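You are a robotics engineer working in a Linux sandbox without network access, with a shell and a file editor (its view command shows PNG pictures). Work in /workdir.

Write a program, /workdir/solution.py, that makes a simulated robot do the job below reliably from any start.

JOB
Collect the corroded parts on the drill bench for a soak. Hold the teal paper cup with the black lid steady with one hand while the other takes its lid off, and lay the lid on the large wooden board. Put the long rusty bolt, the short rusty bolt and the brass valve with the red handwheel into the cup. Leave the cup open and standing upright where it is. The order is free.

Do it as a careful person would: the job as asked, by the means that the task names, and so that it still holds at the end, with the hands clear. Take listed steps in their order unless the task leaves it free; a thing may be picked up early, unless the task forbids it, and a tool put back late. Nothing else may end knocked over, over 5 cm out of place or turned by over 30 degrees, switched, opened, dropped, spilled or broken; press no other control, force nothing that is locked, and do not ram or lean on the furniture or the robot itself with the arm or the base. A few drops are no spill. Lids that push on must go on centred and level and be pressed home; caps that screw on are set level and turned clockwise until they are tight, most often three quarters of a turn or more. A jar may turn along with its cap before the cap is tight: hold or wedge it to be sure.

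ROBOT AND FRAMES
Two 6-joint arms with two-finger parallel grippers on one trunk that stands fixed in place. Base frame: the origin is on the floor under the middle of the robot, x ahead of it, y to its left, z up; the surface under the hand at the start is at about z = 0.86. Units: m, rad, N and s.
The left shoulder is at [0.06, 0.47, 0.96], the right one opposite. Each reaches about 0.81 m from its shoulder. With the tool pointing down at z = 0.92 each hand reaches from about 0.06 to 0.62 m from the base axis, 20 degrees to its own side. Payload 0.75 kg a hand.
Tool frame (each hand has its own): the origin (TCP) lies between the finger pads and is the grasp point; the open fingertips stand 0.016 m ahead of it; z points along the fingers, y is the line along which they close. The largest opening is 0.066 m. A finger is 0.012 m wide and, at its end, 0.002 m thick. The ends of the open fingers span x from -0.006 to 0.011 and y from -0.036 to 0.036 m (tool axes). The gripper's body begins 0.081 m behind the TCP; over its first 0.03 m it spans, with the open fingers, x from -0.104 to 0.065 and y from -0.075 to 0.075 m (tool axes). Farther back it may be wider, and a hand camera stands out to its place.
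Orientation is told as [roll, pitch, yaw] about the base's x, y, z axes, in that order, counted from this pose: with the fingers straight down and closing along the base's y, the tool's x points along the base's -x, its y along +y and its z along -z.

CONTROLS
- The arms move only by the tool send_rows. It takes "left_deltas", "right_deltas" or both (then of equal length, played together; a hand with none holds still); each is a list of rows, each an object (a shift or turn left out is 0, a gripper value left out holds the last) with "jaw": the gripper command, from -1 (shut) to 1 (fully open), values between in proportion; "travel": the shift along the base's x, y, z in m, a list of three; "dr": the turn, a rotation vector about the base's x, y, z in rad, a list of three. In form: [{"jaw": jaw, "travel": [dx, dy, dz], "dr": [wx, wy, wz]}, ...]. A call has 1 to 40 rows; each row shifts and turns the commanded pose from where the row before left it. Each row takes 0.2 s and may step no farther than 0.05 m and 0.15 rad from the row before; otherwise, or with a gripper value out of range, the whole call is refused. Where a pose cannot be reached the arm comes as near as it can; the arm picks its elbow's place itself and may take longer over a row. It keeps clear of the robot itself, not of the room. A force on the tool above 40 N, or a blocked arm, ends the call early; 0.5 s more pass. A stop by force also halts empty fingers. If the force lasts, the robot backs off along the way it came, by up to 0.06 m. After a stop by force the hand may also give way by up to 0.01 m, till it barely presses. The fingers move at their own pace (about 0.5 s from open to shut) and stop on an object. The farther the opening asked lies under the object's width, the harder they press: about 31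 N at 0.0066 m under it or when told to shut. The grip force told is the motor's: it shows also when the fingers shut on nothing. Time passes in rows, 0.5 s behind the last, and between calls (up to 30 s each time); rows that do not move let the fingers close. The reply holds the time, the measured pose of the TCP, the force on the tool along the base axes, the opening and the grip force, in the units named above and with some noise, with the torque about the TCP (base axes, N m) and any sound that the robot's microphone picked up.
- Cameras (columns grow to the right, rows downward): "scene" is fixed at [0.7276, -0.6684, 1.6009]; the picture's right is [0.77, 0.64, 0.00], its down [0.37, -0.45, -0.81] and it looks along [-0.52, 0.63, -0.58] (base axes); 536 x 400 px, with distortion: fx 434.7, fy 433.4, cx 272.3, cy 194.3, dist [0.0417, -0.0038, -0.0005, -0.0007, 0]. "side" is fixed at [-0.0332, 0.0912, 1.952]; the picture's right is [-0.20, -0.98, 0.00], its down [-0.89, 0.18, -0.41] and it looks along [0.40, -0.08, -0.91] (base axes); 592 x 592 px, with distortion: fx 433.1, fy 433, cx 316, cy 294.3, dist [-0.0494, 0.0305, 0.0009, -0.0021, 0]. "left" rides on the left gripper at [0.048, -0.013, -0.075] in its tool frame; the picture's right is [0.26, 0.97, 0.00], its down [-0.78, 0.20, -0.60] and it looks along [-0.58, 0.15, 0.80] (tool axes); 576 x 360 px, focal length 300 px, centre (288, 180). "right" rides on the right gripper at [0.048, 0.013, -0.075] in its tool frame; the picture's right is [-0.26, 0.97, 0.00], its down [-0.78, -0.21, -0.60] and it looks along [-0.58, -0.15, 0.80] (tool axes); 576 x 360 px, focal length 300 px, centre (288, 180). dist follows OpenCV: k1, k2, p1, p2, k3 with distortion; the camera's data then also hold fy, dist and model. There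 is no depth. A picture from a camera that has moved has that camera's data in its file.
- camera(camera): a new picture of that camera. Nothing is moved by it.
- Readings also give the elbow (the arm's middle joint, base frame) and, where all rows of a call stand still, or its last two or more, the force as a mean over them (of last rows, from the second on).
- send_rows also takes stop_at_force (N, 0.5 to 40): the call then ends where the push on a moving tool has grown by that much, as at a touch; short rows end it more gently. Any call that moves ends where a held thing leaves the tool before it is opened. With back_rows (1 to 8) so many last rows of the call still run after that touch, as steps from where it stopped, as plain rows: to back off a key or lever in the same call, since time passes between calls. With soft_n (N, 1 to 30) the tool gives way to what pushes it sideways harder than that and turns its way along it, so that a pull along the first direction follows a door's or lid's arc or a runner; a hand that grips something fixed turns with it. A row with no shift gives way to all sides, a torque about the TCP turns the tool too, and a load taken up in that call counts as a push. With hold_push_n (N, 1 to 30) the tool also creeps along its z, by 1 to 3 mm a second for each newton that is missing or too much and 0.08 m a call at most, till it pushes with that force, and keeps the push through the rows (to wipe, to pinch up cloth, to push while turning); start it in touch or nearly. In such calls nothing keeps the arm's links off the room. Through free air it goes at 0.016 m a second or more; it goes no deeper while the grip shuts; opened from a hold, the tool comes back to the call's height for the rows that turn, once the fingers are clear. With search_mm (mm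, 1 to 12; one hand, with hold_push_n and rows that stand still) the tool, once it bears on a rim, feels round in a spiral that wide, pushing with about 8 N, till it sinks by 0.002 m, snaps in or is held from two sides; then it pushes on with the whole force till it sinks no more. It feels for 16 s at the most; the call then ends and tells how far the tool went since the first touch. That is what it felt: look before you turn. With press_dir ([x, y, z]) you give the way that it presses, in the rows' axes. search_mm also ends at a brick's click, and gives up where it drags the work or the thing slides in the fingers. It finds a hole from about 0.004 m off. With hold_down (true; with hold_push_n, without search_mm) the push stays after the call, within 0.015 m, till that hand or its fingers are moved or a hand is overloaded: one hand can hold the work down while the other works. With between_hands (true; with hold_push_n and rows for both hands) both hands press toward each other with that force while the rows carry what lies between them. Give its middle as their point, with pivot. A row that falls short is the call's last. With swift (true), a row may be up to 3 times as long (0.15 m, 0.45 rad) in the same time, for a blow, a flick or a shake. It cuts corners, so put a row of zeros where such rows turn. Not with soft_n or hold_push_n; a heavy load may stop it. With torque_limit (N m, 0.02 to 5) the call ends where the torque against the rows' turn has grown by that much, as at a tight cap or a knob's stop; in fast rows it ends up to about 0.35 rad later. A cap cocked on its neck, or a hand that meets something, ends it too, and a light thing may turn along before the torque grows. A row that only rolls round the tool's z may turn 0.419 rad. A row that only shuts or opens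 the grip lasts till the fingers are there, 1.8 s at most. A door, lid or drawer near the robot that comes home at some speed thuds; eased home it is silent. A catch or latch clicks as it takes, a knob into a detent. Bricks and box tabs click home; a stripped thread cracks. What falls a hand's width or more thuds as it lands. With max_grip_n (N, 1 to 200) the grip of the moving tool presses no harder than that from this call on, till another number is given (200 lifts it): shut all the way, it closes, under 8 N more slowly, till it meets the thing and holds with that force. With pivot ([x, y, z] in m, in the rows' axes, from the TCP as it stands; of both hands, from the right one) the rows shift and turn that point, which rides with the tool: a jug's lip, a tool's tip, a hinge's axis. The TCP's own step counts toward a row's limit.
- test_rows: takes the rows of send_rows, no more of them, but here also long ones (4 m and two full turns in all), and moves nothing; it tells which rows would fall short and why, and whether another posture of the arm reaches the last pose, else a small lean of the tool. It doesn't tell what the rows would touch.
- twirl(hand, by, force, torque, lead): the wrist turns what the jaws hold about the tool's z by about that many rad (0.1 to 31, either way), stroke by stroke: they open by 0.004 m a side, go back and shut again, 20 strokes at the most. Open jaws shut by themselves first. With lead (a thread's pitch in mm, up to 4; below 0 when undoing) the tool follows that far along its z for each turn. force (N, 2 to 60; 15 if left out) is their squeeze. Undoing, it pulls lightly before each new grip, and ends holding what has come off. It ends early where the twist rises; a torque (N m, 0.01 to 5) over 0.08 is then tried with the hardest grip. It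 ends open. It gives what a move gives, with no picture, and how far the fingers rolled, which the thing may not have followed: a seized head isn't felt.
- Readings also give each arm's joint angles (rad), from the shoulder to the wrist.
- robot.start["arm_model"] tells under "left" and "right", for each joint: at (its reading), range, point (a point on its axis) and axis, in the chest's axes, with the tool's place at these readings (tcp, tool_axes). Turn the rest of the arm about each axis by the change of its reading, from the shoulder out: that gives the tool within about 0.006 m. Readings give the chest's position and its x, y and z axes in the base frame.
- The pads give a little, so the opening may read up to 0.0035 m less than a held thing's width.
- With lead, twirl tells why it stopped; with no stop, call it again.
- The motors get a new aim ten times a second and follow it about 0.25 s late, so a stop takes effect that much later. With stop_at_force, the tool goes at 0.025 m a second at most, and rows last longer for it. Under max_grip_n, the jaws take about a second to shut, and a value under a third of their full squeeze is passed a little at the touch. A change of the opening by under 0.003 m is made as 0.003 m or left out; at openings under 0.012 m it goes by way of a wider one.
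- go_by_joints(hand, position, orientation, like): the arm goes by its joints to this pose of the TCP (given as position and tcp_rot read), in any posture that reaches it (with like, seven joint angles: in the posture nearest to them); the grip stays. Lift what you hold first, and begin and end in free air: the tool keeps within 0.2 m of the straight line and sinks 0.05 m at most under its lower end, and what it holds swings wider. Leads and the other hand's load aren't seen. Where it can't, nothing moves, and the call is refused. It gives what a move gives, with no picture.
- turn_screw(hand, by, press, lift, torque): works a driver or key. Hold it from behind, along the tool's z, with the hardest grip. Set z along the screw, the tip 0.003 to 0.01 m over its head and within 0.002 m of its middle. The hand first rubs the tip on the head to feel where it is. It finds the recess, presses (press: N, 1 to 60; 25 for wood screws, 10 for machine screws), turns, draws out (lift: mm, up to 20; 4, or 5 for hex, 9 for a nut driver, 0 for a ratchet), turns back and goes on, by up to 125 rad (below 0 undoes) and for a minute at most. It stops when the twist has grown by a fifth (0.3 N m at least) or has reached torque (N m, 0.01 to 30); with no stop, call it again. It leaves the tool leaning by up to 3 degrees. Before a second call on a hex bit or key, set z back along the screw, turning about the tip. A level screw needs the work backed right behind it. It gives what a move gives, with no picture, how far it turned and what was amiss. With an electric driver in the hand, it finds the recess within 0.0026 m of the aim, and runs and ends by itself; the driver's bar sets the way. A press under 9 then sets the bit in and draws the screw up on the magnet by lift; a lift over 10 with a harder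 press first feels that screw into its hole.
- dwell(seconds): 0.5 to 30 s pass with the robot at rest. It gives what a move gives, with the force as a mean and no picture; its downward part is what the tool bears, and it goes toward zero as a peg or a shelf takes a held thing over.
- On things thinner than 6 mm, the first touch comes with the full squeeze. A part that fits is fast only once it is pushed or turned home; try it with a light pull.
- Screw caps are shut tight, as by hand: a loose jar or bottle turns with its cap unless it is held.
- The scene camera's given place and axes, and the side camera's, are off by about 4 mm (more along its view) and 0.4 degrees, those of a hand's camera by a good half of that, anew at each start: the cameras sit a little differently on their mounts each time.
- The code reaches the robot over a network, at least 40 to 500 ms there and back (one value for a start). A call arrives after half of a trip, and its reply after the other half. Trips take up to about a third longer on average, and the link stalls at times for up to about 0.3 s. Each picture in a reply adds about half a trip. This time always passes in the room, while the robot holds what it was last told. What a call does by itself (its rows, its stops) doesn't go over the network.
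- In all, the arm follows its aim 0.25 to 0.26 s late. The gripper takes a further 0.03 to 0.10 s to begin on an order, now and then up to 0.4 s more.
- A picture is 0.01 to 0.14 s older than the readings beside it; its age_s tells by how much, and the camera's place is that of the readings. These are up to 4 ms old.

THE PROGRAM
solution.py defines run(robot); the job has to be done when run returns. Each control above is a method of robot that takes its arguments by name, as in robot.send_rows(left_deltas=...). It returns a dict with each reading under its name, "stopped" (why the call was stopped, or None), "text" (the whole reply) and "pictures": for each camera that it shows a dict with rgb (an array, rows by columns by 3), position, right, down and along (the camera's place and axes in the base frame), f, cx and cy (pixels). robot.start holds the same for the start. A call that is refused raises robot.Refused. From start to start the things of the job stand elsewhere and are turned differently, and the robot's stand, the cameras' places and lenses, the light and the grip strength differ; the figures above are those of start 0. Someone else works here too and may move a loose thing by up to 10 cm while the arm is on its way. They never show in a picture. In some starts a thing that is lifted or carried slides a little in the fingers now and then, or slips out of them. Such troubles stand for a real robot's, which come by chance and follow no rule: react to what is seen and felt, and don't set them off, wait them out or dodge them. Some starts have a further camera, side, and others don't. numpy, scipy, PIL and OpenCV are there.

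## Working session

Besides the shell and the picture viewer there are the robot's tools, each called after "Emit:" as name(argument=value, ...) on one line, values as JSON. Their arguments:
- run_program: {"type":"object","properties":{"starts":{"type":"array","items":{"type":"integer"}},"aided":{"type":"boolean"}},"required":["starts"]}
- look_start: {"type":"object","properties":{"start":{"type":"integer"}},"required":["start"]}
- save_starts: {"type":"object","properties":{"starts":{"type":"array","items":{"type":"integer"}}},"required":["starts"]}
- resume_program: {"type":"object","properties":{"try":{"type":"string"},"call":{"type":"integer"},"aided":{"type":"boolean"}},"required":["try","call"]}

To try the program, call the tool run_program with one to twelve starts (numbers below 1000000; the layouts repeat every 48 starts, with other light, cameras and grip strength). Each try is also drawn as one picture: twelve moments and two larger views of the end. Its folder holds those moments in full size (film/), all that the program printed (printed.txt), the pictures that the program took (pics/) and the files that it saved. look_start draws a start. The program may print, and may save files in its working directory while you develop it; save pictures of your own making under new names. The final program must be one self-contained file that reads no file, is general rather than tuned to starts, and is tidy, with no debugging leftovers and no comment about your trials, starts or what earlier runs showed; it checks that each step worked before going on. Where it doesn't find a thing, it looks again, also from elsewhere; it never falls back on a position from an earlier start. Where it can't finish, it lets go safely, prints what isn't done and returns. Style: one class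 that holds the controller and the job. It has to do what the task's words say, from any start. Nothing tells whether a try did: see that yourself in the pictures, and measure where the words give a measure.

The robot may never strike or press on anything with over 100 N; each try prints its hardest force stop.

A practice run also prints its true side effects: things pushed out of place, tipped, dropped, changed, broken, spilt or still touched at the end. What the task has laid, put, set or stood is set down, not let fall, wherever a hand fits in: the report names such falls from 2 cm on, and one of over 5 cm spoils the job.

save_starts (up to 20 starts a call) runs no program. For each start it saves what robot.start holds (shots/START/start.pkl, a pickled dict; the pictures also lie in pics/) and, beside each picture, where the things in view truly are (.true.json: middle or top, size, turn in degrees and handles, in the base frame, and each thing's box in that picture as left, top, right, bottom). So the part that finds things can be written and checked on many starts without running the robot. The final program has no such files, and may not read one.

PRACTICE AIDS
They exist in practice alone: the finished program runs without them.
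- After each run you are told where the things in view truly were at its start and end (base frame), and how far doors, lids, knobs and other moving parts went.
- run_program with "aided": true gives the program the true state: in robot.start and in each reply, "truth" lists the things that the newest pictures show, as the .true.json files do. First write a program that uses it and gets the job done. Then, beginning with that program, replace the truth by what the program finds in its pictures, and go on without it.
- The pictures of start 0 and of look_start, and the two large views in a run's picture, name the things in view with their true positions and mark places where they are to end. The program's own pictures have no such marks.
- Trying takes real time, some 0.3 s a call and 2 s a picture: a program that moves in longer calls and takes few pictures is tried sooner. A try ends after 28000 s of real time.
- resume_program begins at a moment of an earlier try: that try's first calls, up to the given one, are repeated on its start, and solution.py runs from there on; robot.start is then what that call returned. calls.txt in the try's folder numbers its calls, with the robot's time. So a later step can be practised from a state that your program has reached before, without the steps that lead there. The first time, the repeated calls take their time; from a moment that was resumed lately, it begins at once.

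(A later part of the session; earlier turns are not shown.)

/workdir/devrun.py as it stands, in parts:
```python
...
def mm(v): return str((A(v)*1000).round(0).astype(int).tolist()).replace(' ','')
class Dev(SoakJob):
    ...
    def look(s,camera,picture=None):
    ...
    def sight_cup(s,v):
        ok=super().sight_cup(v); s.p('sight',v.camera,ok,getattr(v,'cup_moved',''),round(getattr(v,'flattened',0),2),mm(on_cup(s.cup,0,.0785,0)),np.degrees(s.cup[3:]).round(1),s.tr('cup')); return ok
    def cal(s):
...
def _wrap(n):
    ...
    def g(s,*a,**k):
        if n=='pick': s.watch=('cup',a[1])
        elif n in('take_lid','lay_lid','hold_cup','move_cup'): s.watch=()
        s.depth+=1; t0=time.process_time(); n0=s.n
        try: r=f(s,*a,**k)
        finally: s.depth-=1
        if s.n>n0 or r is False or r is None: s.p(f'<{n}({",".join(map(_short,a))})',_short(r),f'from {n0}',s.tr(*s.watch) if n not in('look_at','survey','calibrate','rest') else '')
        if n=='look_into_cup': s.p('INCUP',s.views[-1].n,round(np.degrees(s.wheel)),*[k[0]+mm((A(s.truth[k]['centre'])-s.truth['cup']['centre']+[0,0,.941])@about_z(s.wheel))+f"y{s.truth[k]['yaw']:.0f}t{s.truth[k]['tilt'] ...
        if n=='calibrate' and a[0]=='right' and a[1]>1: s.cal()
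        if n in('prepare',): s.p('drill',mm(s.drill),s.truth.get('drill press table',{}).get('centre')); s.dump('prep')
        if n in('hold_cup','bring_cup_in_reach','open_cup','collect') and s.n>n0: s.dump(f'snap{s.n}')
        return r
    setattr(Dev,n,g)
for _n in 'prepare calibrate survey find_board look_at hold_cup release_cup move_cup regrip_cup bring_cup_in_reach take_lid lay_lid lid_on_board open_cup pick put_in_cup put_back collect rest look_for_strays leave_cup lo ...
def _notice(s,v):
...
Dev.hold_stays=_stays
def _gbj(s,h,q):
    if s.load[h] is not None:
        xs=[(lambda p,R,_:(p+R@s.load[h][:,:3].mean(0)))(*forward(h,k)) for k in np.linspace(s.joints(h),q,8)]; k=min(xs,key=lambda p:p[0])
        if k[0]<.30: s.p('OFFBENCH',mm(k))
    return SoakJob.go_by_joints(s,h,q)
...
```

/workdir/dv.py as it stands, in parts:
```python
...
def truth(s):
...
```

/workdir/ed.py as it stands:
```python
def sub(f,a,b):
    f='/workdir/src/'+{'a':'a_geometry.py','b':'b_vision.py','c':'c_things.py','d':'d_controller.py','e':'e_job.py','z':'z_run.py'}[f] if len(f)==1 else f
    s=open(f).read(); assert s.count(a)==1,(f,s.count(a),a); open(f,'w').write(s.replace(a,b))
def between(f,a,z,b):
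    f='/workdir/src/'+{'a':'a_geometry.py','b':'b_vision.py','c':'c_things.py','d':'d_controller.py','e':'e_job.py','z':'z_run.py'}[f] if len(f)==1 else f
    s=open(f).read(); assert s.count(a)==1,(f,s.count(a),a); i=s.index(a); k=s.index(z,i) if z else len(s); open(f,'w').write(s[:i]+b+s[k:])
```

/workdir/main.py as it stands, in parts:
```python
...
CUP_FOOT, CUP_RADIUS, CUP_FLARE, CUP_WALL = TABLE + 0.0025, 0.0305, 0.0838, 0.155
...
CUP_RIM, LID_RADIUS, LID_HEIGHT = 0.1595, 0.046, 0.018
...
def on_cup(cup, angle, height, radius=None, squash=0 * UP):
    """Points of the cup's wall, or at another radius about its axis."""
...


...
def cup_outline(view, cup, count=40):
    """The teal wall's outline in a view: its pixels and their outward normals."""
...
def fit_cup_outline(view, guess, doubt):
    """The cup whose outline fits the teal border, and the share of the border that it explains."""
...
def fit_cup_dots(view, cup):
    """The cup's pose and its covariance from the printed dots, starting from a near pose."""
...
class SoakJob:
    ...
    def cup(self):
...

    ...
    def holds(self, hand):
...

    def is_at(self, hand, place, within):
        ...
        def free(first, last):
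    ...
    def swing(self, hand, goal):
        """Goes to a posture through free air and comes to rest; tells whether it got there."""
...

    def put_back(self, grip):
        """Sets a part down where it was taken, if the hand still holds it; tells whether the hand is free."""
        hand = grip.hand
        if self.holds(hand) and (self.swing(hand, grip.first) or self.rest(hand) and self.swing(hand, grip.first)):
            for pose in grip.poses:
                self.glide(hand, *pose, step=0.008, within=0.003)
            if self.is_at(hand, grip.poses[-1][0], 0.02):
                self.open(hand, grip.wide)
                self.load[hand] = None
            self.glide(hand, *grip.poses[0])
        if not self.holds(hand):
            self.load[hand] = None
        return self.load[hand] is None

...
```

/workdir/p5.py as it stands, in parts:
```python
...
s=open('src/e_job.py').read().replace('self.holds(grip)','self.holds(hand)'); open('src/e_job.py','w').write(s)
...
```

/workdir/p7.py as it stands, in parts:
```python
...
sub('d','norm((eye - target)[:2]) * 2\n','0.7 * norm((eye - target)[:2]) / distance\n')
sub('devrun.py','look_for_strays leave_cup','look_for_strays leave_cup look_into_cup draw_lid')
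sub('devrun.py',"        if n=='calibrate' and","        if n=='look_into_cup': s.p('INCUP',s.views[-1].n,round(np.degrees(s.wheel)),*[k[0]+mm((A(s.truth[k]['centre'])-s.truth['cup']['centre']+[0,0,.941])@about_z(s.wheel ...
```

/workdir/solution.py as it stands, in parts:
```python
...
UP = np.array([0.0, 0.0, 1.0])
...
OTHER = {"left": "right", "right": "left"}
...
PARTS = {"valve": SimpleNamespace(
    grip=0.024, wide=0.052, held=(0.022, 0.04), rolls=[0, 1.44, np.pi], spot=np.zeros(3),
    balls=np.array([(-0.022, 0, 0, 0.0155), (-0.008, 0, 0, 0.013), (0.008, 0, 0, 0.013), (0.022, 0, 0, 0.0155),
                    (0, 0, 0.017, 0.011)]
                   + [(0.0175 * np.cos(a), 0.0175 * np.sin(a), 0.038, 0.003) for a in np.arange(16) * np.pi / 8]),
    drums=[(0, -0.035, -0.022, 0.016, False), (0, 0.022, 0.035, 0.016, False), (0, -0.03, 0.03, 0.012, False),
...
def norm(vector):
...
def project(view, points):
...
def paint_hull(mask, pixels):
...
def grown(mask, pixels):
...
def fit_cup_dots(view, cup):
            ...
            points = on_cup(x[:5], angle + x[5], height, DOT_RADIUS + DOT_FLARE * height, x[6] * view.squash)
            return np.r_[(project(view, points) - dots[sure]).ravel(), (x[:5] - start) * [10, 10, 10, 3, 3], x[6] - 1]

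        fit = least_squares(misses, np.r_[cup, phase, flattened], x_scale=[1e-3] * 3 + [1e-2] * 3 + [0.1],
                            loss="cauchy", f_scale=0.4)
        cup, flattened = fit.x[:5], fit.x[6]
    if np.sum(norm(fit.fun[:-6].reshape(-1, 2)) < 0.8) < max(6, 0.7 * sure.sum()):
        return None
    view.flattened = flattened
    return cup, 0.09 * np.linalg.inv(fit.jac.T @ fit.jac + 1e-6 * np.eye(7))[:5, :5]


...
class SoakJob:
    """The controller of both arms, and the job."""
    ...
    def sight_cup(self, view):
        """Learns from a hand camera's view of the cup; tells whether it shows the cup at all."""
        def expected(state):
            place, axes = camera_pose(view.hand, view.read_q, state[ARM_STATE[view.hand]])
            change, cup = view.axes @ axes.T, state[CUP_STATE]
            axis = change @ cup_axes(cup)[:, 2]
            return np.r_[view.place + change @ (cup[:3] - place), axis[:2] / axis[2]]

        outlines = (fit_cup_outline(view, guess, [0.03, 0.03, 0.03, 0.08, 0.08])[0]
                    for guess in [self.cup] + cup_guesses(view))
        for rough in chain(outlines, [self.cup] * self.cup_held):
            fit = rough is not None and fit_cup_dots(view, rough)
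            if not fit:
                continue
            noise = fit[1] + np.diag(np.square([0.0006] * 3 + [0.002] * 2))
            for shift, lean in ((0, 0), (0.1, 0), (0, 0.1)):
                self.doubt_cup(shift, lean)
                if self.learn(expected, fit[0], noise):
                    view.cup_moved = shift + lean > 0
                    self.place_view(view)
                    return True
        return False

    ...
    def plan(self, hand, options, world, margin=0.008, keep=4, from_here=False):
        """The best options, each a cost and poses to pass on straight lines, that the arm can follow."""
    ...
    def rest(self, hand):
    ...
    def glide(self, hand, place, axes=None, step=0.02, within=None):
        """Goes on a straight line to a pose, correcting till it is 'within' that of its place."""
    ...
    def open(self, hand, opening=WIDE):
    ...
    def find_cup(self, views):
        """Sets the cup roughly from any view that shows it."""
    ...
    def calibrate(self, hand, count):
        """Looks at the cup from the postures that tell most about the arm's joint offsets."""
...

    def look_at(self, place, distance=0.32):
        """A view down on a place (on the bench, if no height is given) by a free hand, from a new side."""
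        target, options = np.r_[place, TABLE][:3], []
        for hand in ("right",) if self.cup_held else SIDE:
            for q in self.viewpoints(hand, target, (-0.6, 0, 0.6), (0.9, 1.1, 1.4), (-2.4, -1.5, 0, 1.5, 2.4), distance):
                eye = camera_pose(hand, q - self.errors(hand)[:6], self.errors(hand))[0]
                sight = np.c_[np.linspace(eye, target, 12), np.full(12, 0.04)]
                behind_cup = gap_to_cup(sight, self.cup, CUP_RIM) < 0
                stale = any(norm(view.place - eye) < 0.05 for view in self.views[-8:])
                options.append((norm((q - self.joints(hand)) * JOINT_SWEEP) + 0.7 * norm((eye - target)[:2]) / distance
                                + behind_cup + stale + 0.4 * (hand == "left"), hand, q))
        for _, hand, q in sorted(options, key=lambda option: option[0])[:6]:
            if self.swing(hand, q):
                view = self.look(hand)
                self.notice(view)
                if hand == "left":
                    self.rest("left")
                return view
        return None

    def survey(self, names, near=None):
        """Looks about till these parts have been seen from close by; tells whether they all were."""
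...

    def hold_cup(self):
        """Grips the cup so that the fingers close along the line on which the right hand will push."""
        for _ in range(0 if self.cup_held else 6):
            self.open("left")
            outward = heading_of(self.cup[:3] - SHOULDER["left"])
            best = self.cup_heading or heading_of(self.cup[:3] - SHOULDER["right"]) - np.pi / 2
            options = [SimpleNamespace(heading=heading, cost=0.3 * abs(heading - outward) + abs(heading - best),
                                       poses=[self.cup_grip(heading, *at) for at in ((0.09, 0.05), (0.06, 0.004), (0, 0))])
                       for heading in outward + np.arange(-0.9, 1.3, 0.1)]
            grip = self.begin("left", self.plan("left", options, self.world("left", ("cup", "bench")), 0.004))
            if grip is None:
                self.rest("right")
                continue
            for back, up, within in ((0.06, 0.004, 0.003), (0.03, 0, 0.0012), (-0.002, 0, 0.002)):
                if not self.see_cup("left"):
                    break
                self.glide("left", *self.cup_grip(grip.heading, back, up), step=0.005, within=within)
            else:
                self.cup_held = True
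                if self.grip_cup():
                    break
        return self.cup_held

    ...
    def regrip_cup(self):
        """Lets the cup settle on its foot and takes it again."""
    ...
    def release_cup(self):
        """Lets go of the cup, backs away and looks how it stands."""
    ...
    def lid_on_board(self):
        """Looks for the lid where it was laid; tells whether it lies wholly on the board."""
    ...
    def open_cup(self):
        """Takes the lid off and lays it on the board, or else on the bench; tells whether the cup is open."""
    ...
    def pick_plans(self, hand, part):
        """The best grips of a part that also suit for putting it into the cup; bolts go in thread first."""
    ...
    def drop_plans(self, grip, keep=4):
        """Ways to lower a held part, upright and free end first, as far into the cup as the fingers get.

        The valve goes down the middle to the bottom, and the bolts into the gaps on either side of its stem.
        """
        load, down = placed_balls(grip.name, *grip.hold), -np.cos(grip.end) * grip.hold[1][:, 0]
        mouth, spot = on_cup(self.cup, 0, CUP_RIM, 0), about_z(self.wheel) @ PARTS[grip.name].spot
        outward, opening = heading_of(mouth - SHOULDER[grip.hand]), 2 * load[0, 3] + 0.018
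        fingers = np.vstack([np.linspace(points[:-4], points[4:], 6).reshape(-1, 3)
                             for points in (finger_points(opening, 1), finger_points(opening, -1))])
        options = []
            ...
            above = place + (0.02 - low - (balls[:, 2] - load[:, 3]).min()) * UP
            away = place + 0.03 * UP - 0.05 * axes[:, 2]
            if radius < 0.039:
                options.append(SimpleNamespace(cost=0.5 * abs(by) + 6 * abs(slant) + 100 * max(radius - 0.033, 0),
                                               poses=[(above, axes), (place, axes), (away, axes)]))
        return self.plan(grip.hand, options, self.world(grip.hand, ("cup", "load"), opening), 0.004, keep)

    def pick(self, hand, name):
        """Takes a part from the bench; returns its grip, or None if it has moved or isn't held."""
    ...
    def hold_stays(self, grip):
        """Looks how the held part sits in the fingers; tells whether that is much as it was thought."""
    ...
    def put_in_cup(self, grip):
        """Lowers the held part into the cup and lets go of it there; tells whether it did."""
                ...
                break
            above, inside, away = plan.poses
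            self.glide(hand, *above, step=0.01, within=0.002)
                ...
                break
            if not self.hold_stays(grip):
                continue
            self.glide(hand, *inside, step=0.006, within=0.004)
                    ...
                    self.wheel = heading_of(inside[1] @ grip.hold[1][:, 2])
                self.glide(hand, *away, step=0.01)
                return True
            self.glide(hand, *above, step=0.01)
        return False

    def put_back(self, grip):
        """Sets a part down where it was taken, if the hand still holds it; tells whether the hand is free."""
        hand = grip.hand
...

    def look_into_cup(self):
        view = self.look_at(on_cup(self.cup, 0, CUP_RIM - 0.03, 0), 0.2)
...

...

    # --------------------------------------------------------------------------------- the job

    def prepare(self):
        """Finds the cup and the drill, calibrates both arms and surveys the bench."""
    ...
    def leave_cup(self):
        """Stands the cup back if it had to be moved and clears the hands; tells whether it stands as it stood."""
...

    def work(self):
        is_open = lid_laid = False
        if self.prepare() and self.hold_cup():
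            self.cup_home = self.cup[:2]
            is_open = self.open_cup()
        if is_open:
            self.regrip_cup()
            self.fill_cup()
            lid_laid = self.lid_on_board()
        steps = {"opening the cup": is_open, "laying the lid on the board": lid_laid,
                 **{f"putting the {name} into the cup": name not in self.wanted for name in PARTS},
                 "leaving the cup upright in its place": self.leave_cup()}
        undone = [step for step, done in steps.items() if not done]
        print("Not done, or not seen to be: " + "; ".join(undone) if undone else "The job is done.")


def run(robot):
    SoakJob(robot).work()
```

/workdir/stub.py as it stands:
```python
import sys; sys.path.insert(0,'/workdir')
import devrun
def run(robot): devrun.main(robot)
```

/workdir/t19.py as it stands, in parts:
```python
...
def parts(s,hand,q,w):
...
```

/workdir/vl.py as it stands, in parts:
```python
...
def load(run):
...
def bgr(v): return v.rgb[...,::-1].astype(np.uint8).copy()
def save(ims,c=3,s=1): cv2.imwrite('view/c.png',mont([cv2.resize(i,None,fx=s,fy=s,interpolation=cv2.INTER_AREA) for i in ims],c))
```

```bash
cd /workdir && cat > t54.py <<'E'
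from vl import *
ims=[]
for run in ('053_start102','053_start103','053_start106','053_start113'):
    V=load(run)
    for v in V:
        if getattr(v,'tag','')!='hover': continue
        t=v.truth['cup']['centre']; cup=np.r_[t[:2],CUP_FOOT,0,0]
        out=[]
        for d in ([0,0],[.03,.0],[-.02,.05]):
            g=cup+np.r_[d,0,0,0]
            rough,share=fit_cup_outline(v,g,[.03,.03,.003,.01,.01])
            r2=fit_cup_outline(v,g,[0.03, 0.03, 0.03, 0.08, 0.08])[0]
            fit=r2 is not None and fit_cup_dots(v,r2)
            out.append((mm(rough[:2]-cup[:2]) if rough is not None else None,round(share,2),mm(on_cup(fit[0],0,CUP_RIM,0)-on_cup(cup,0,CUP_RIM,0)) if fit else None))
        print(run,v.n,v.name,out)
        i=bgr(v); 
        for p in cup_outline(v,cup)[0]: cv2.circle(i,(int(p[0]),int(p[1])),1,(0,255,255),-1)
        ims.append(i)
save(ims[:12],4,.5)
E
python t54.py
```

```text
053_start102 168 valve [(None, 0.0, None), (None, 0.0, None), (None, 0.0, None)]
053_start102 176 valve [(None, 0.0, None), (None, 0.0, None), (None, 0.0, None)]
053_start102 210 long bolt [(None, 0.0, None), (None, 0.0, None), (None, 0.0, None)]
053_start102 239 short bolt [(None, 0.0, None), (None, 0.0, None), (None, 0.0, None)]
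053_start103 145 valve [(None, 0.0, None), (None, 0.0, None), (None, 0.0, None)]
053_start103 177 long bolt [(None, 0.0, None), (None, 0.0, None), (None, 0.0, None)]
053_start103 182 long bolt [(None, 0.0, None), (None, 0.0, None), (None, 0.0, None)]
053_start103 214 short bolt [(None, 0.0, None), (None, 0.0, None), (None, 0.0, None)]
053_start106 174 valve [(None, 0.0, None), (None, 0.0, None), (None, 0.0, None)]
053_start106 217 valve [(None, 0.0, None), (None, 0.0, None), (None, 0.0, None)]
053_start106 262 long bolt [(None, 0.0, None), (None, 0.0, None), (None, 0.0, None)]
053_start106 295 short bolt [(None, 0.0, None), (None, 0.0, None), (None, 0.0, None)]
053_start113 149 valve [(None, 0.0, None), (None, 0.0, None), (None, 0.0, None)]
053_start113 194 long bolt [(None, 0.0, None), (None, 0.0, None), (None, 0.0, None)]
053_start113 201 long bolt [(None, 0.0, None), (None, 0.0, None), (None, 0.0, None)]
053_start113 232 short bolt [(None, 0.0, None), (None, 0.0, None), (None, 0.0, None)]
```

View /workdir/view/c.png

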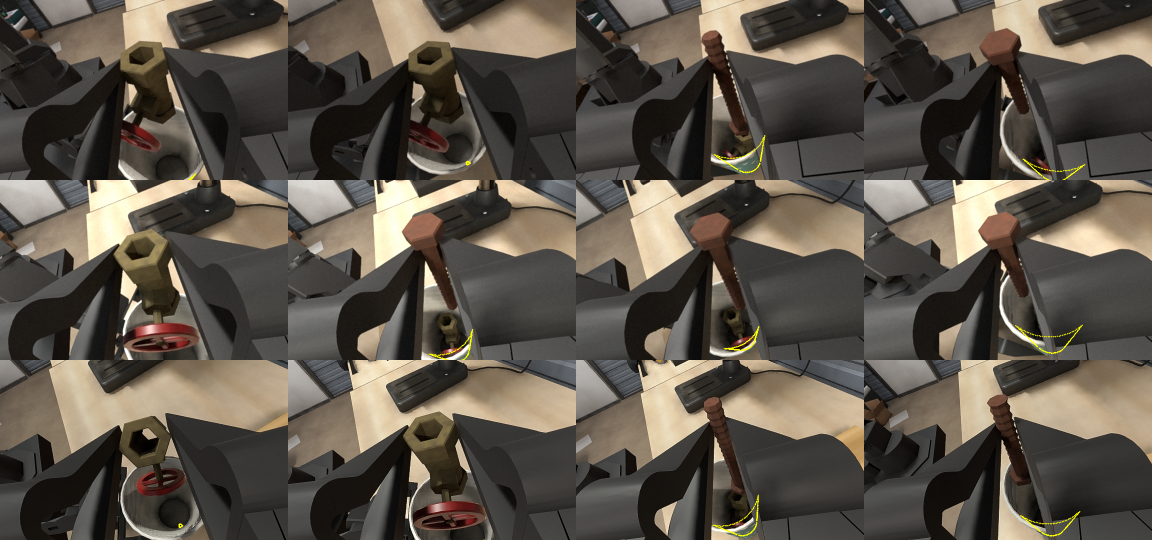

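```bash
cd /workdir && cat > p8.py <<'E'
from ed import *
# in-cup check
open('src/c_things.py','a').write('''

def metal_in_cup(view, cup):
    """The area of brass and those of the rusty patches that a view shows through the cup's mouth (m2)."""
    mouth = on_cup(cup, np.arange(16) * np.pi / 8, CUP_RIM, 0.04)
    inside = paint_hull(np.zeros_like(view.hidden), project(view, mouth)) > view.hidden
    pixel = ((on_cup(cup, 0, CUP_RIM / 2, 0) - view.place) @ view.axes[:, 2] / view.lens[0, 0]) ** 2
    rust = inside & view.rust & ~grown(view.wheel, 3)
    return pixel * np.sum(inside & view.brass), pixel * cv2.connectedComponentsWithStats(rust.astype(np.uint8))[2][1:, 4]
''')
between('e','    def look_into_cup(self):','    # --------------------------------------------------------------------------------- the job','''    def shows_in_cup(self, name, view):
        """Whether a view into the cup shows this part, along with those that went in before it."""
        brass, rust = metal_in_cup(view, self.cup)
        bolts = sum(other != "valve" and (other == name or other not in self.wanted) for other in PARTS)
        return brass > 0.0002 if name == "valve" else np.sum(rust > 0.00005) >= bolts

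    def lies_in_cup(self, hand, name):
        """Looks into the cup for a part, from where the hand is and else from other sides."""
        views = (self.look_at(on_cup(self.cup, 0, CUP_RIM / 2, 0), 0.25, 5) for _ in range(2))
        return any(view and self.shows_in_cup(name, view) for view in chain([self.look(hand)], views))

    def collect(self, name):
        """Puts a part into the cup: by the right hand while the left steadies the cup, else by either."""
        place, let_go = None, False
        for _ in range(6):
            if not (name in self.parts and self.parts[name].near or self.survey([name], place)):
                return let_go
            place, hand = self.parts[name].place, "right"
            if not self.pick_plans(hand, self.parts[name]):
                self.release_cup()
                self.rest("left")
                if not self.pick_plans(hand, self.parts[name]):
                    hand = "left"
                    self.rest("right")
                    self.calibrate(hand, 1)
            grip = self.pick(hand, name)
            let_go = grip is not None and self.put_in_cup(grip)
            if not (let_go or grip is None or self.put_back(grip)):
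                break
            self.open(hand)
            if grip is not None and self.lies_in_cup(hand, name):
                return True
        return False

    def fill_cup(self):
        """Collects the parts in turn; each that fails gets another turn after the others."""
        for name in 2 * list(PARTS):
            if name in self.wanted and all(load is None for load in self.load.values()) and self.collect(name):
                self.wanted.remove(name)

''')
sub('e','''            away = place + 0.03 * UP - 0.05 * axes[:, 2]
''','')
sub('e','poses=[(above, axes), (place, axes), (away, axes)]))','poses=[(above, axes), (place, axes)]))')
sub('e','above, inside, away = plan.poses','above, inside = plan.poses')
sub('e','''                self.glide(hand, *away, step=0.01)
                return True
            self.glide(hand, *above, step=0.01)
        return False
''','''            self.glide(hand, *above, step=0.01)
            if self.load[hand] is None:
                return True
        return False
''')
sub('e','''            if not self.hold_stays(grip):
''','''            if not (self.hold_stays(grip) and (self.cup_held or self.cup_stays(OTHER[hand]))):
''')
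sub('e','''    def hold_cup(self):
''','''    def cup_stays(self, hand):
        """Looks by the fixed cameras whether the cup has been moved, and if so sights it with a free hand."""
        views = [self.look(camera) for camera in self.cameras]
        fits = [fit_cup_outline(view, self.cup, [0.04, 0.04, 0.002, 0.005, 0.005]) for view in views]
        moved = [norm(cup[:2] - self.cup[:2]) > 0.025 for cup, share in fits if share > 0.5]
        if not (moved and all(moved)):
            return True
        self.find_cup(views)
        self.calibrate(hand, 1)
        self.rest(hand)
        return False

    def hold_cup(self):
''')
sub('d','def look_at(self, place, distance=0.32):','def look_at(self, place, distance=0.32, steep=0.7):')
sub('d','+ 0.7 * norm((eye - target)[:2]) / distance','+ steep * norm((eye - target)[:2]) / distance')
sub('d','''                    view.cup_moved = shift + lean > 0
''','')
sub('b','''    view.flattened = flattened
''','')
between('e','    def work(self):',None,'''    def work(self):
        is_open = lid_laid = stands = False
        with suppress(self.robot.Refused):
            if self.prepare() and self.hold_cup():
                self.cup_home = self.cup[:2]
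                is_open = self.open_cup()
            if is_open:
                lid_laid = self.lid_on_board()
                self.regrip_cup()
                self.fill_cup()
        with suppress(self.robot.Refused):
            stands = self.leave_cup()
        steps = {"opening the cup": is_open, "laying the lid on the board": lid_laid,
                 **{f"putting the {name} into the cup": name not in self.wanted for name in PARTS},
                 "leaving the cup upright in its place": stands}
        undone = [step for step, done in steps.items() if not done]
        print("Not done, or not seen to be: " + "; ".join(undone) if undone else "The job is done.")
''')
sub('devrun.py','look_for_strays leave_cup look_into_cup draw_lid','leave_cup lies_in_cup draw_lid cup_stays')
sub('devrun.py',"if n=='look_into_cup'","if n=='lies_in_cup'")
sub('devrun.py',"if k not in s.wanted and k in s.truth","if (k==a[1] or k not in s.wanted) and k in s.truth")
sub('devrun.py',"ok=super().sight_cup(v); s.p('sight',v.camera,ok,getattr(v,'cup_moved',''),round(getattr(v,'flattened',0),2),","c=s.cup; ok=super().sight_cup(v); s.p('sight',v.camera,ok,norm(s.cup-c)>.02,")
sub('devrun.py',"def _gbj(","""def _shows(s,name,v):
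    r=SoakJob.shows_in_cup(s,name,v); b,u=metal_in_cup(v,s.cup); v.tag='incup'; v.name=name; v.cup=s.cup; v.wheel_heading=s.wheel
    s.p('shows',name,r,round(b*1e6),sorted((u*1e6).round().astype(int).tolist())[::-1][:4]); return r
Dev.shows_in_cup=_shows
def _gbj(""")
E
python p8.py && python -c "import devrun" && cp stub.py solution.py && sed -n 1,200p k1.txt | cut -c1-200 | head -50
```

```text
The job is done.
35 t21 d11.0 w0.064 [] h-30 t72 l:r0.2L s:r0.5 v:r0.2 h-30 rel
The job is done.
37 t19 d16.8 w0.080 [] h-25 moveTrue[-0.05 -0.18] t30 rel l:l0.5E rel s:l0.2ER rel v:r0.2 h-23 moveTrue[0.05 0.18] rel
```

```bash
cd /workdir && cat > p8.py <<'E'
from ed import *
between('e','''            grip = self.pick(hand, name)
''','''    def fill_cup''','''            grip = self.pick(hand, name)
            let_go = grip is not None and self.put_in_cup(grip)
            if grip is not None and self.holds(hand):
                if not self.put_back(grip):
                    break
                grip = None
            self.load[hand] = None
            self.open(hand)
            if grip is not None and self.lies_in_cup(hand, name):
                return True
        return False

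''')
between('e','''    def put_back(self, grip):''','''    def shows_in_cup''','''    def put_back(self, grip):
        """Sets the held part down where it was taken; tells whether the hand is free."""
        hand = grip.hand
        if self.swing(hand, grip.first) or self.rest(hand) and self.swing(hand, grip.first):
            for pose in grip.poses:
                self.glide(hand, *pose, step=0.008, within=0.003)
            if self.is_at(hand, grip.poses[-1][0], 0.02):
                self.open(hand, grip.wide)
            self.glide(hand, *grip.poses[0])
        return not self.holds(hand)

''')
E
python p8.py && python -c "import devrun"
```

```text
(no output)
```

Emit:
run_program(starts=[104,107,124,131,132,133], aided=true)

```text
start 104: the program ran to its end; ended at 414 s after 234 calls; force stops 0; side effects: none; picture: runs/055_start104/film.png
truly, at the start (base frame, m): paper coffee cup middle [0.331, 0.149, 0.941], turned 69.0 degrees; long rusty bolt middle [0.268, -0.116, 0.868], turned 60.0 degrees; short rusty bolt middle [0.417, -0.142, 0.868], turned 11.0 degrees; tarnished brass valve middle [0.322, -0.348, 0.888], turned 16.0 degrees; drill vise screw middle [0.403, 0.505, 1.07], turned to -0.0 degrees (shut 0.0, open 2520.0); drill vise jaw middle [0.48, 0.505, 1.069], slid to -0.0 (shut 0.0, open 0.028); drill press chuck middle [0.535, 0.505, 1.212], turned to 0.0 degrees (shut 0.0, open 360.0); drill press switch middle [0.47, 0.505, 1.331], turned to -0.0 degrees (shut 0.0, open 50.0); drill press table middle [0.54, 0.505, 1.041], slid to 0.06 (shut 0.0, open 0.08); drill press quill middle [0.535, 0.505, 1.303], slid to -0.0 (shut 0.0, open 0.07); drill press feed lever middle [0.57, 0.419, 1.33], turned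 to -0.0 degrees (shut 0.0, open 160.0); pine block middle [0.5, -0.468, 0.875], turned 0.0 degrees; cup lid middle [0.331, 0.149, 1.032], turned 69.0 degrees; table crank middle [0.67, 0.433, 1.068], turned to -0.0 degrees (shut -2160.0, open 720.0)
truly, at the end (base frame, m): paper coffee cup middle [0.334, 0.146, 0.941], turned 69.0 degrees; long rusty bolt middle [0.354, 0.15, 0.919], turned -90.0 degrees; short rusty bolt middle [0.315, 0.149, 0.905], turned -85.0 degrees; tarnished brass valve middle [0.334, 0.149, 0.911], turned -98.0 degrees; drill vise screw middle [0.403, 0.505, 1.07], turned to -0.0 degrees (shut 0.0, open 2520.0); drill press switch middle [0.47, 0.505, 1.331], turned to -0.0 degrees (shut 0.0, open 50.0); drill vise jaw middle [0.48, 0.505, 1.069], slid to -0.0 (shut 0.0, open 0.028); drill press chuck middle [0.535, 0.505, 1.212], turned to 0.0 degrees (shut 0.0, open 360.0); drill press quill middle [0.535, 0.505, 1.303], slid to -0.0 (shut 0.0, open 0.07); drill press table middle [0.54, 0.505, 1.041], slid to 0.06 (shut 0.0, open 0.08); drill press feed lever middle [0.57, 0.419, 1.33], turned to -0.0 degrees (shut 0.0, open 160.0); pine block middle [0.5, -0.468, 0.875], turned 0.0 degrees
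truly, parts that move: drill vise screw turns from 0 (shut) to 2520 (open) degrees: -0 at the start, -0 to -0 on the way, -0 at the end; drill vise jaw slides from 0 (shut) to 28 (open) mm: -0 at the start, -0 to -0 on the way, -0 at the end; drill press chuck turns from 0 (shut) to 360 (open) degrees: 0 at the start, 0 to 0 on the way, 0 at the end; drill press switch turns from 0 (shut) to 50 (open) degrees: -0 at the start, -0 to -0 on the way, -0 at the end; drill press table slides from 0 (shut) to 80 (open) mm: 60 at the start, 60 to 60 on the way, 60 at the end; drill press quill slides from 0 (shut) to 70 (open) mm: -0 at the start, -0 to -0 on the way, -0 at the end; drill press feed lever turns from 0 (shut) to 160 (open) degrees: -0 at the start, -0 to -0 on the way, -0 at the end; table crank turns from -2160 (shut) to 720 (open) degrees: -0 at the start, -0 to -0 on the way, -0 at the end
The job is done.

start 107: the program ran to its end; ended at 415 s after 260 calls; force stops 0; side effects: none; picture: runs/055_start107/film.png
truly, at the start (base frame, m): paper coffee cup middle [0.394, 0.173, 0.941], turned 61.0 degrees; long rusty bolt middle [0.376, -0.022, 0.868], turned 105.0 degrees; short rusty bolt middle [0.441, -0.123, 0.868], turned -12.0 degrees; tarnished brass valve middle [0.548, -0.14, 0.888], turned 132.0 degrees; cup lid middle [0.394, 0.173, 1.032], turned 61.0 degrees
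truly, at the end (base frame, m): paper coffee cup middle [0.4, 0.165, 0.941], turned 58.0 degrees; long rusty bolt middle [0.416, 0.173, 0.92], turned -99.0 degrees; short rusty bolt middle [0.386, 0.161, 0.905], turned 9.0 degrees; tarnished brass valve middle [0.4, 0.168, 0.91], turned 96.0 degrees; drill vise screw middle [0.503, 0.605, 1.07], turned to -0.0 degrees (shut 0.0, open 2520.0); drill press switch middle [0.57, 0.605, 1.331], turned to -0.0 degrees (shut 0.0, open 50.0); drill vise jaw middle [0.58, 0.605, 1.069], slid to -0.0 (shut 0.0, open 0.028); drill press chuck middle [0.635, 0.605, 1.212], turned to 0.0 degrees (shut 0.0, open 360.0)
truly, parts that move: drill vise screw turns from 0 (shut) to 2520 (open) degrees: -0 at the start, -0 to -0 on the way, -0 at the end; drill vise jaw slides from 0 (shut) to 28 (open) mm: -0 at the start, -0 to -0 on the way, -0 at the end; drill press switch turns from 0 (shut) to 50 (open) degrees: -0 at the start, -0 to -0 on the way, -0 at the end; drill press chuck turns from 0 (shut) to 360 (open) degrees: 0 at the start, 0 to 0 on the way, 0 at the end; drill press feed lever turns from 0 (shut) to 160 (open) degrees: -0 at the start, -0 to -0 on the way, -0 at the end; drill press table slides from 0 (shut) to 80 (open) mm: 60 at the start, 60 to 60 on the way, 60 at the end; spring clamp handle turns from -28 (shut) to 14 (open) degrees: -0.2 at the start, -0.2 to -0.2 on the way, -0.2 at the end; drill press quill slides from 0 (shut) to 70 (open) mm: -0 at the start, -0 to -0 on the way, -0 at the end
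The job is done.

start 124: the program ran to its end; ended at 464 s after 383 calls; force stops 0; side effects: none; picture: runs/055_start124/film.png
truly, at the start (base frame, m): paper coffee cup middle [0.479, 0.121, 0.941], turned -74.0 degrees; long rusty bolt middle [0.541, -0.217, 0.868], turned 127.0 degrees; short rusty bolt middle [0.35, -0.354, 0.868], turned -74.0 degrees; tarnished brass valve middle [0.416, -0.43, 0.888], turned -71.0 degrees; drill vise screw middle [0.453, 0.505, 1.07], turned to -0.0 degrees (shut 0.0, open 2520.0); drill vise jaw middle [0.53, 0.505, 1.069], slid to -0.0 (shut 0.0, open 0.028); drill press switch middle [0.52, 0.505, 1.331], turned to -0.0 degrees (shut 0.0, open 50.0); drill press chuck middle [0.585, 0.505, 1.212], turned to 0.0 degrees (shut 0.0, open 360.0); drill press table middle [0.59, 0.505, 1.041], slid to 0.06 (shut 0.0, open 0.08); drill press quill middle [0.585, 0.505, 1.303], slid to -0.0 (shut 0.0, open 0.07); drill press feed lever middle [0.62, 0.419, 1.33], turned to -0.0 degrees (shut 0.0, open 160.0); cup lid middle [0.479, 0.121, 1.032], turned -74.0 degrees; table crank middle [0.72, 0.433, 1.068], turned to -0.0 degrees (shut -2160.0, open 720.0)
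truly, at the end (base frame, m): paper coffee cup middle [0.487, 0.118, 0.941], turned -73.0 degrees; long rusty bolt middle [0.584, 0.057, 0.883], turned 113.0 degrees; short rusty bolt middle [0.473, 0.112, 0.905], turned 151.0 degrees; tarnished brass valve middle [0.488, 0.121, 0.91], turned 68.0 degrees; drill vise screw middle [0.453, 0.505, 1.07], turned to -0.0 degrees (shut 0.0, open 2520.0); drill press switch middle [0.52, 0.505, 1.331], turned to -0.0 degrees (shut 0.0, open 50.0); drill vise jaw middle [0.53, 0.505, 1.069], slid to -0.0 (shut 0.0, open 0.028); drill press chuck middle [0.585, 0.505, 1.212], turned to 0.0 degrees (shut 0.0, open 360.0); drill press quill middle [0.585, 0.505, 1.303], slid to -0.0 (shut 0.0, open 0.07); drill press table middle [0.59, 0.505, 1.041], slid to 0.06 (shut 0.0, open 0.08); drill press feed lever middle [0.62, 0.419, 1.33], turned to -0.0 degrees (shut 0.0, open 160.0)
truly, parts that move: drill vise screw turns from 0 (shut) to 2520 (open) degrees: -0 at the start, -0 to -0 on the way, -0 at the end; drill vise jaw slides from 0 (shut) to 28 (open) mm: -0 at the start, -0 to -0 on the way, -0 at the end; drill press switch turns from 0 (shut) to 50 (open) degrees: -0 at the start, -0 to -0 on the way, -0 at the end; drill press chuck turns from 0 (shut) to 360 (open) degrees: 0 at the start, 0 to 0 on the way, 0 at the end; drill press table slides from 0 (shut) to 80 (open) mm: 60 at the start, 60 to 60 on the way, 60 at the end; drill press quill slides from 0 (shut) to 70 (open) mm: -0 at the start, -0 to -0 on the way, -0 at the end; drill press feed lever turns from 0 (shut) to 160 (open) degrees: -0 at the start, -0 to -0 on the way, -0 at the end; table crank turns from -2160 (shut) to 720 (open) degrees: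 -0 at the start, -0 to -0 on the way, -0 at the end
The job is done.

start 131: the program ran to its end; ended at 584 s after 373 calls; force stops 0; side effects: none; picture: runs/055_start131/film.png
truly, at the start (base frame, m): paper coffee cup middle [0.389, 0.121, 0.941], turned 108.0 degrees; long rusty bolt middle [0.505, -0.006, 0.868], turned -33.0 degrees; short rusty bolt middle [0.402, -0.003, 0.868], turned 0.0 degrees; tarnished brass valve middle [0.388, -0.206, 0.888], turned 34.0 degrees; drill vise screw middle [0.453, 0.355, 1.07], turned to -0.0 degrees (shut 0.0, open 2520.0); drill vise jaw middle [0.53, 0.355, 1.069], slid to -0.0 (shut 0.0, open 0.028); drill press switch middle [0.52, 0.355, 1.331], turned to -0.0 degrees (shut 0.0, open 50.0); drill press chuck middle [0.585, 0.355, 1.212], turned to 0.0 degrees (shut 0.0, open 360.0); drill press table middle [0.59, 0.355, 1.041], slid to 0.06 (shut 0.0, open 0.08); drill press quill middle [0.585, 0.355, 1.303], slid to -0.0 (shut 0.0, open 0.07); cup lid middle [0.389, 0.121, 1.032], turned 108.0 degrees; pine block middle [0.55, -0.373, 0.875], turned 0.0 degrees; drill press feed lever middle [0.62, 0.269, 1.33], turned to -0.0 degrees (shut 0.0, open 160.0)
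truly, at the end (base frame, m): paper coffee cup middle [0.395, 0.117, 0.941], turned 109.0 degrees; long rusty bolt middle [0.449, 0.033, 0.868], turned 129.0 degrees; short rusty bolt middle [0.376, 0.125, 0.905], turned -100.0 degrees; tarnished brass valve middle [0.396, 0.119, 0.91], turned -109.0 degrees; drill vise screw middle [0.453, 0.355, 1.07], turned to -0.0 degrees (shut 0.0, open 2520.0); drill press switch middle [0.52, 0.355, 1.331], turned to -0.0 degrees (shut 0.0, open 50.0); drill vise jaw middle [0.53, 0.355, 1.069], slid to -0.0 (shut 0.0, open 0.028); drill press chuck middle [0.585, 0.355, 1.212], turned to 0.0 degrees (shut 0.0, open 360.0); drill press quill middle [0.585, 0.355, 1.303], slid to -0.0 (shut 0.0, open 0.07); drill press table middle [0.59, 0.355, 1.041], slid to 0.06 (shut 0.0, open 0.08)
truly, parts that move: drill vise screw turns from 0 (shut) to 2520 (open) degrees: -0 at the start, -0 to -0 on the way, -0 at the end; drill vise jaw slides from 0 (shut) to 28 (open) mm: -0 at the start, -0 to -0 on the way, -0 at the end; drill press switch turns from 0 (shut) to 50 (open) degrees: -0 at the start, -0 to -0 on the way, -0 at the end; drill press chuck turns from 0 (shut) to 360 (open) degrees: 0 at the start, 0 to 0 on the way, 0 at the end; drill press table slides from 0 (shut) to 80 (open) mm: 60 at the start, 60 to 60 on the way, 60 at the end; drill press quill slides from 0 (shut) to 70 (open) mm: -0 at the start, -0 to -0 on the way, -0 at the end; drill press feed lever turns from 0 (shut) to 160 (open) degrees: -0 at the start, -0 to -0 on the way, -0 at the end; table crank turns from -2160 (shut) to 720 (open) degrees: -0 at the start, -0 to -0 on the way, -0 at the end
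The job is done.

start 132: the program ran to its end; ended at 482 s after 315 calls; force stops 0; side effects: none; picture: runs/055_start132/film.png
truly, at the start (base frame, m): paper coffee cup middle [0.438, 0.166, 0.941], turned 171.0 degrees; long rusty bolt middle [0.432, 0.028, 0.868], turned -62.0 degrees; short rusty bolt middle [0.398, -0.085, 0.868], turned -62.0 degrees; tarnished brass valve middle [0.458, -0.222, 0.888], turned 34.0 degrees; drill vise screw middle [0.503, 0.505, 1.07], turned to -0.0 degrees (shut 0.0, open 2520.0); drill vise jaw middle [0.58, 0.505, 1.069], slid to -0.0 (shut 0.0, open 0.028); cup lid middle [0.438, 0.166, 1.032], turned 171.0 degrees; drill press table middle [0.64, 0.505, 1.041], slid to 0.06 (shut 0.0, open 0.08); drill press feed lever middle [0.67, 0.419, 1.33], turned to -0.0 degrees (shut 0.0, open 160.0)
truly, at the end (base frame, m): paper coffee cup middle [0.441, 0.163, 0.941], turned 171.0 degrees; long rusty bolt middle [0.454, 0.151, 0.921], turned 1.0 degrees; short rusty bolt middle [0.421, 0.169, 0.905], turned -126.0 degrees; tarnished brass valve middle [0.443, 0.165, 0.911], turned -125.0 degrees
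truly, parts that move: drill vise screw turns from 0 (shut) to 2520 (open) degrees: -0 at the start, -0 to -0 on the way, -0 at the end; drill vise jaw slides from 0 (shut) to 28 (open) mm: -0 at the start, -0 to -0 on the way, -0 at the end; drill press table slides from 0 (shut) to 80 (open) mm: 60 at the start, 60 to 60 on the way, 60 at the end; drill press feed lever turns from 0 (shut) to 160 (open) degrees: -0 at the start, -0 to -0 on the way, -0 at the end; table crank turns from -2160 (shut) to 720 (open) degrees: -0 at the start, -0 to -0 on the way, -0 at the end; belt cover turns from 0 (shut) to 100 (open) degrees: -0 at the start, -0 to -0 on the way, -0 at the end; drill press chuck turns from 0 (shut) to 360 (open) degrees: 0 at the start, 0 to 0 on the way, 0 at the end
The job is done.

start 133: the program ran to its end; ended at 629 s after 378 calls; force stops 0; side effects: coffee cup/cap on the floor; picture: runs/055_start133/film.png
truly, at the start (base frame, m): paper coffee cup middle [0.433, 0.378, 0.941], turned -97.0 degrees; long rusty bolt middle [0.32, 0.274, 0.868], turned 96.0 degrees; short rusty bolt middle [0.464, 0.155, 0.868], turned 19.0 degrees; tarnished brass valve middle [0.41, 0.034, 0.888], turned 48.0 degrees; cup lid middle [0.433, 0.378, 1.032], turned -97.0 degrees; drill vise screw middle [0.403, 0.555, 1.07], turned to -0.0 degrees (shut 0.0, open 2520.0); drill press switch middle [0.47, 0.555, 1.331], turned to -0.0 degrees (shut 0.0, open 50.0); drill vise jaw middle [0.48, 0.555, 1.069], slid to -0.0 (shut 0.0, open 0.028); drill press chuck middle [0.535, 0.555, 1.212], turned to 0.0 degrees (shut 0.0, open 360.0); drill press feed lever middle [0.57, 0.469, 1.33], turned to -0.0 degrees (shut 0.0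, open 160.0); drill press quill middle [0.535, 0.555, 1.303], slid to -0.0 (shut 0.0, open 0.07); drill press table middle [0.54, 0.555, 1.041], slid to 0.06 (shut 0.0, open 0.08); table crank middle [0.67, 0.483, 1.068], turned to -0.0 degrees (shut -2160.0, open 720.0)
truly, at the end (base frame, m): paper coffee cup middle [0.441, 0.377, 0.941], turned -83.0 degrees; long rusty bolt middle [0.445, 0.377, 0.977], turned -122.0 degrees; short rusty bolt middle [0.426, 0.375, 0.905], turned 112.0 degrees; tarnished brass valve middle [0.442, 0.381, 0.91], turned -96.0 degrees; drill vise screw middle [0.403, 0.555, 1.07], turned to -0.0 degrees (shut 0.0, open 2520.0); drill press switch middle [0.47, 0.555, 1.331], turned to -0.0 degrees (shut 0.0, open 50.0); drill vise jaw middle [0.48, 0.555, 1.069], slid to -0.0 (shut 0.0, open 0.028); drill press chuck middle [0.535, 0.555, 1.212], turned to 0.0 degrees (shut 0.0, open 360.0); drill press quill middle [0.535, 0.555, 1.303], slid to -0.0 (shut 0.0, open 0.07); drill press table middle [0.54, 0.555, 1.041], slid to 0.06 (shut 0.0, open 0.08); drill press feed lever middle [0.57, 0.469, 1.33], turned to -0.0 degrees (shut 0.0, open 160.0)
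truly, parts that move: drill vise screw turns from 0 (shut) to 2520 (open) degrees: -0 at the start, -0 to -0 on the way, -0 at the end; drill press switch turns from 0 (shut) to 50 (open) degrees: -0 at the start, -0 to -0 on the way, -0 at the end; drill vise jaw slides from 0 (shut) to 28 (open) mm: -0 at the start, -0 to -0 on the way, -0 at the end; drill press chuck turns from 0 (shut) to 360 (open) degrees: 0 at the start, 0 to 0 on the way, 0 at the end; drill press feed lever turns from 0 (shut) to 160 (open) degrees: -0 at the start, -0 to -0 on the way, -0 at the end; drill press quill slides from 0 (shut) to 70 (open) mm: -0 at the start, -0 to -0 on the way, -0 at the end; drill press table slides from 0 (shut) to 80 (open) mm: 60 at the start, 60 to 60 on the way, 60 at the end; table crank turns from -2160 (shut) to 720 (open) degrees: -0 at the start, -0 to -0 on the way, -0 at the end
Not done, or not seen to be: laying the lid on the board
```

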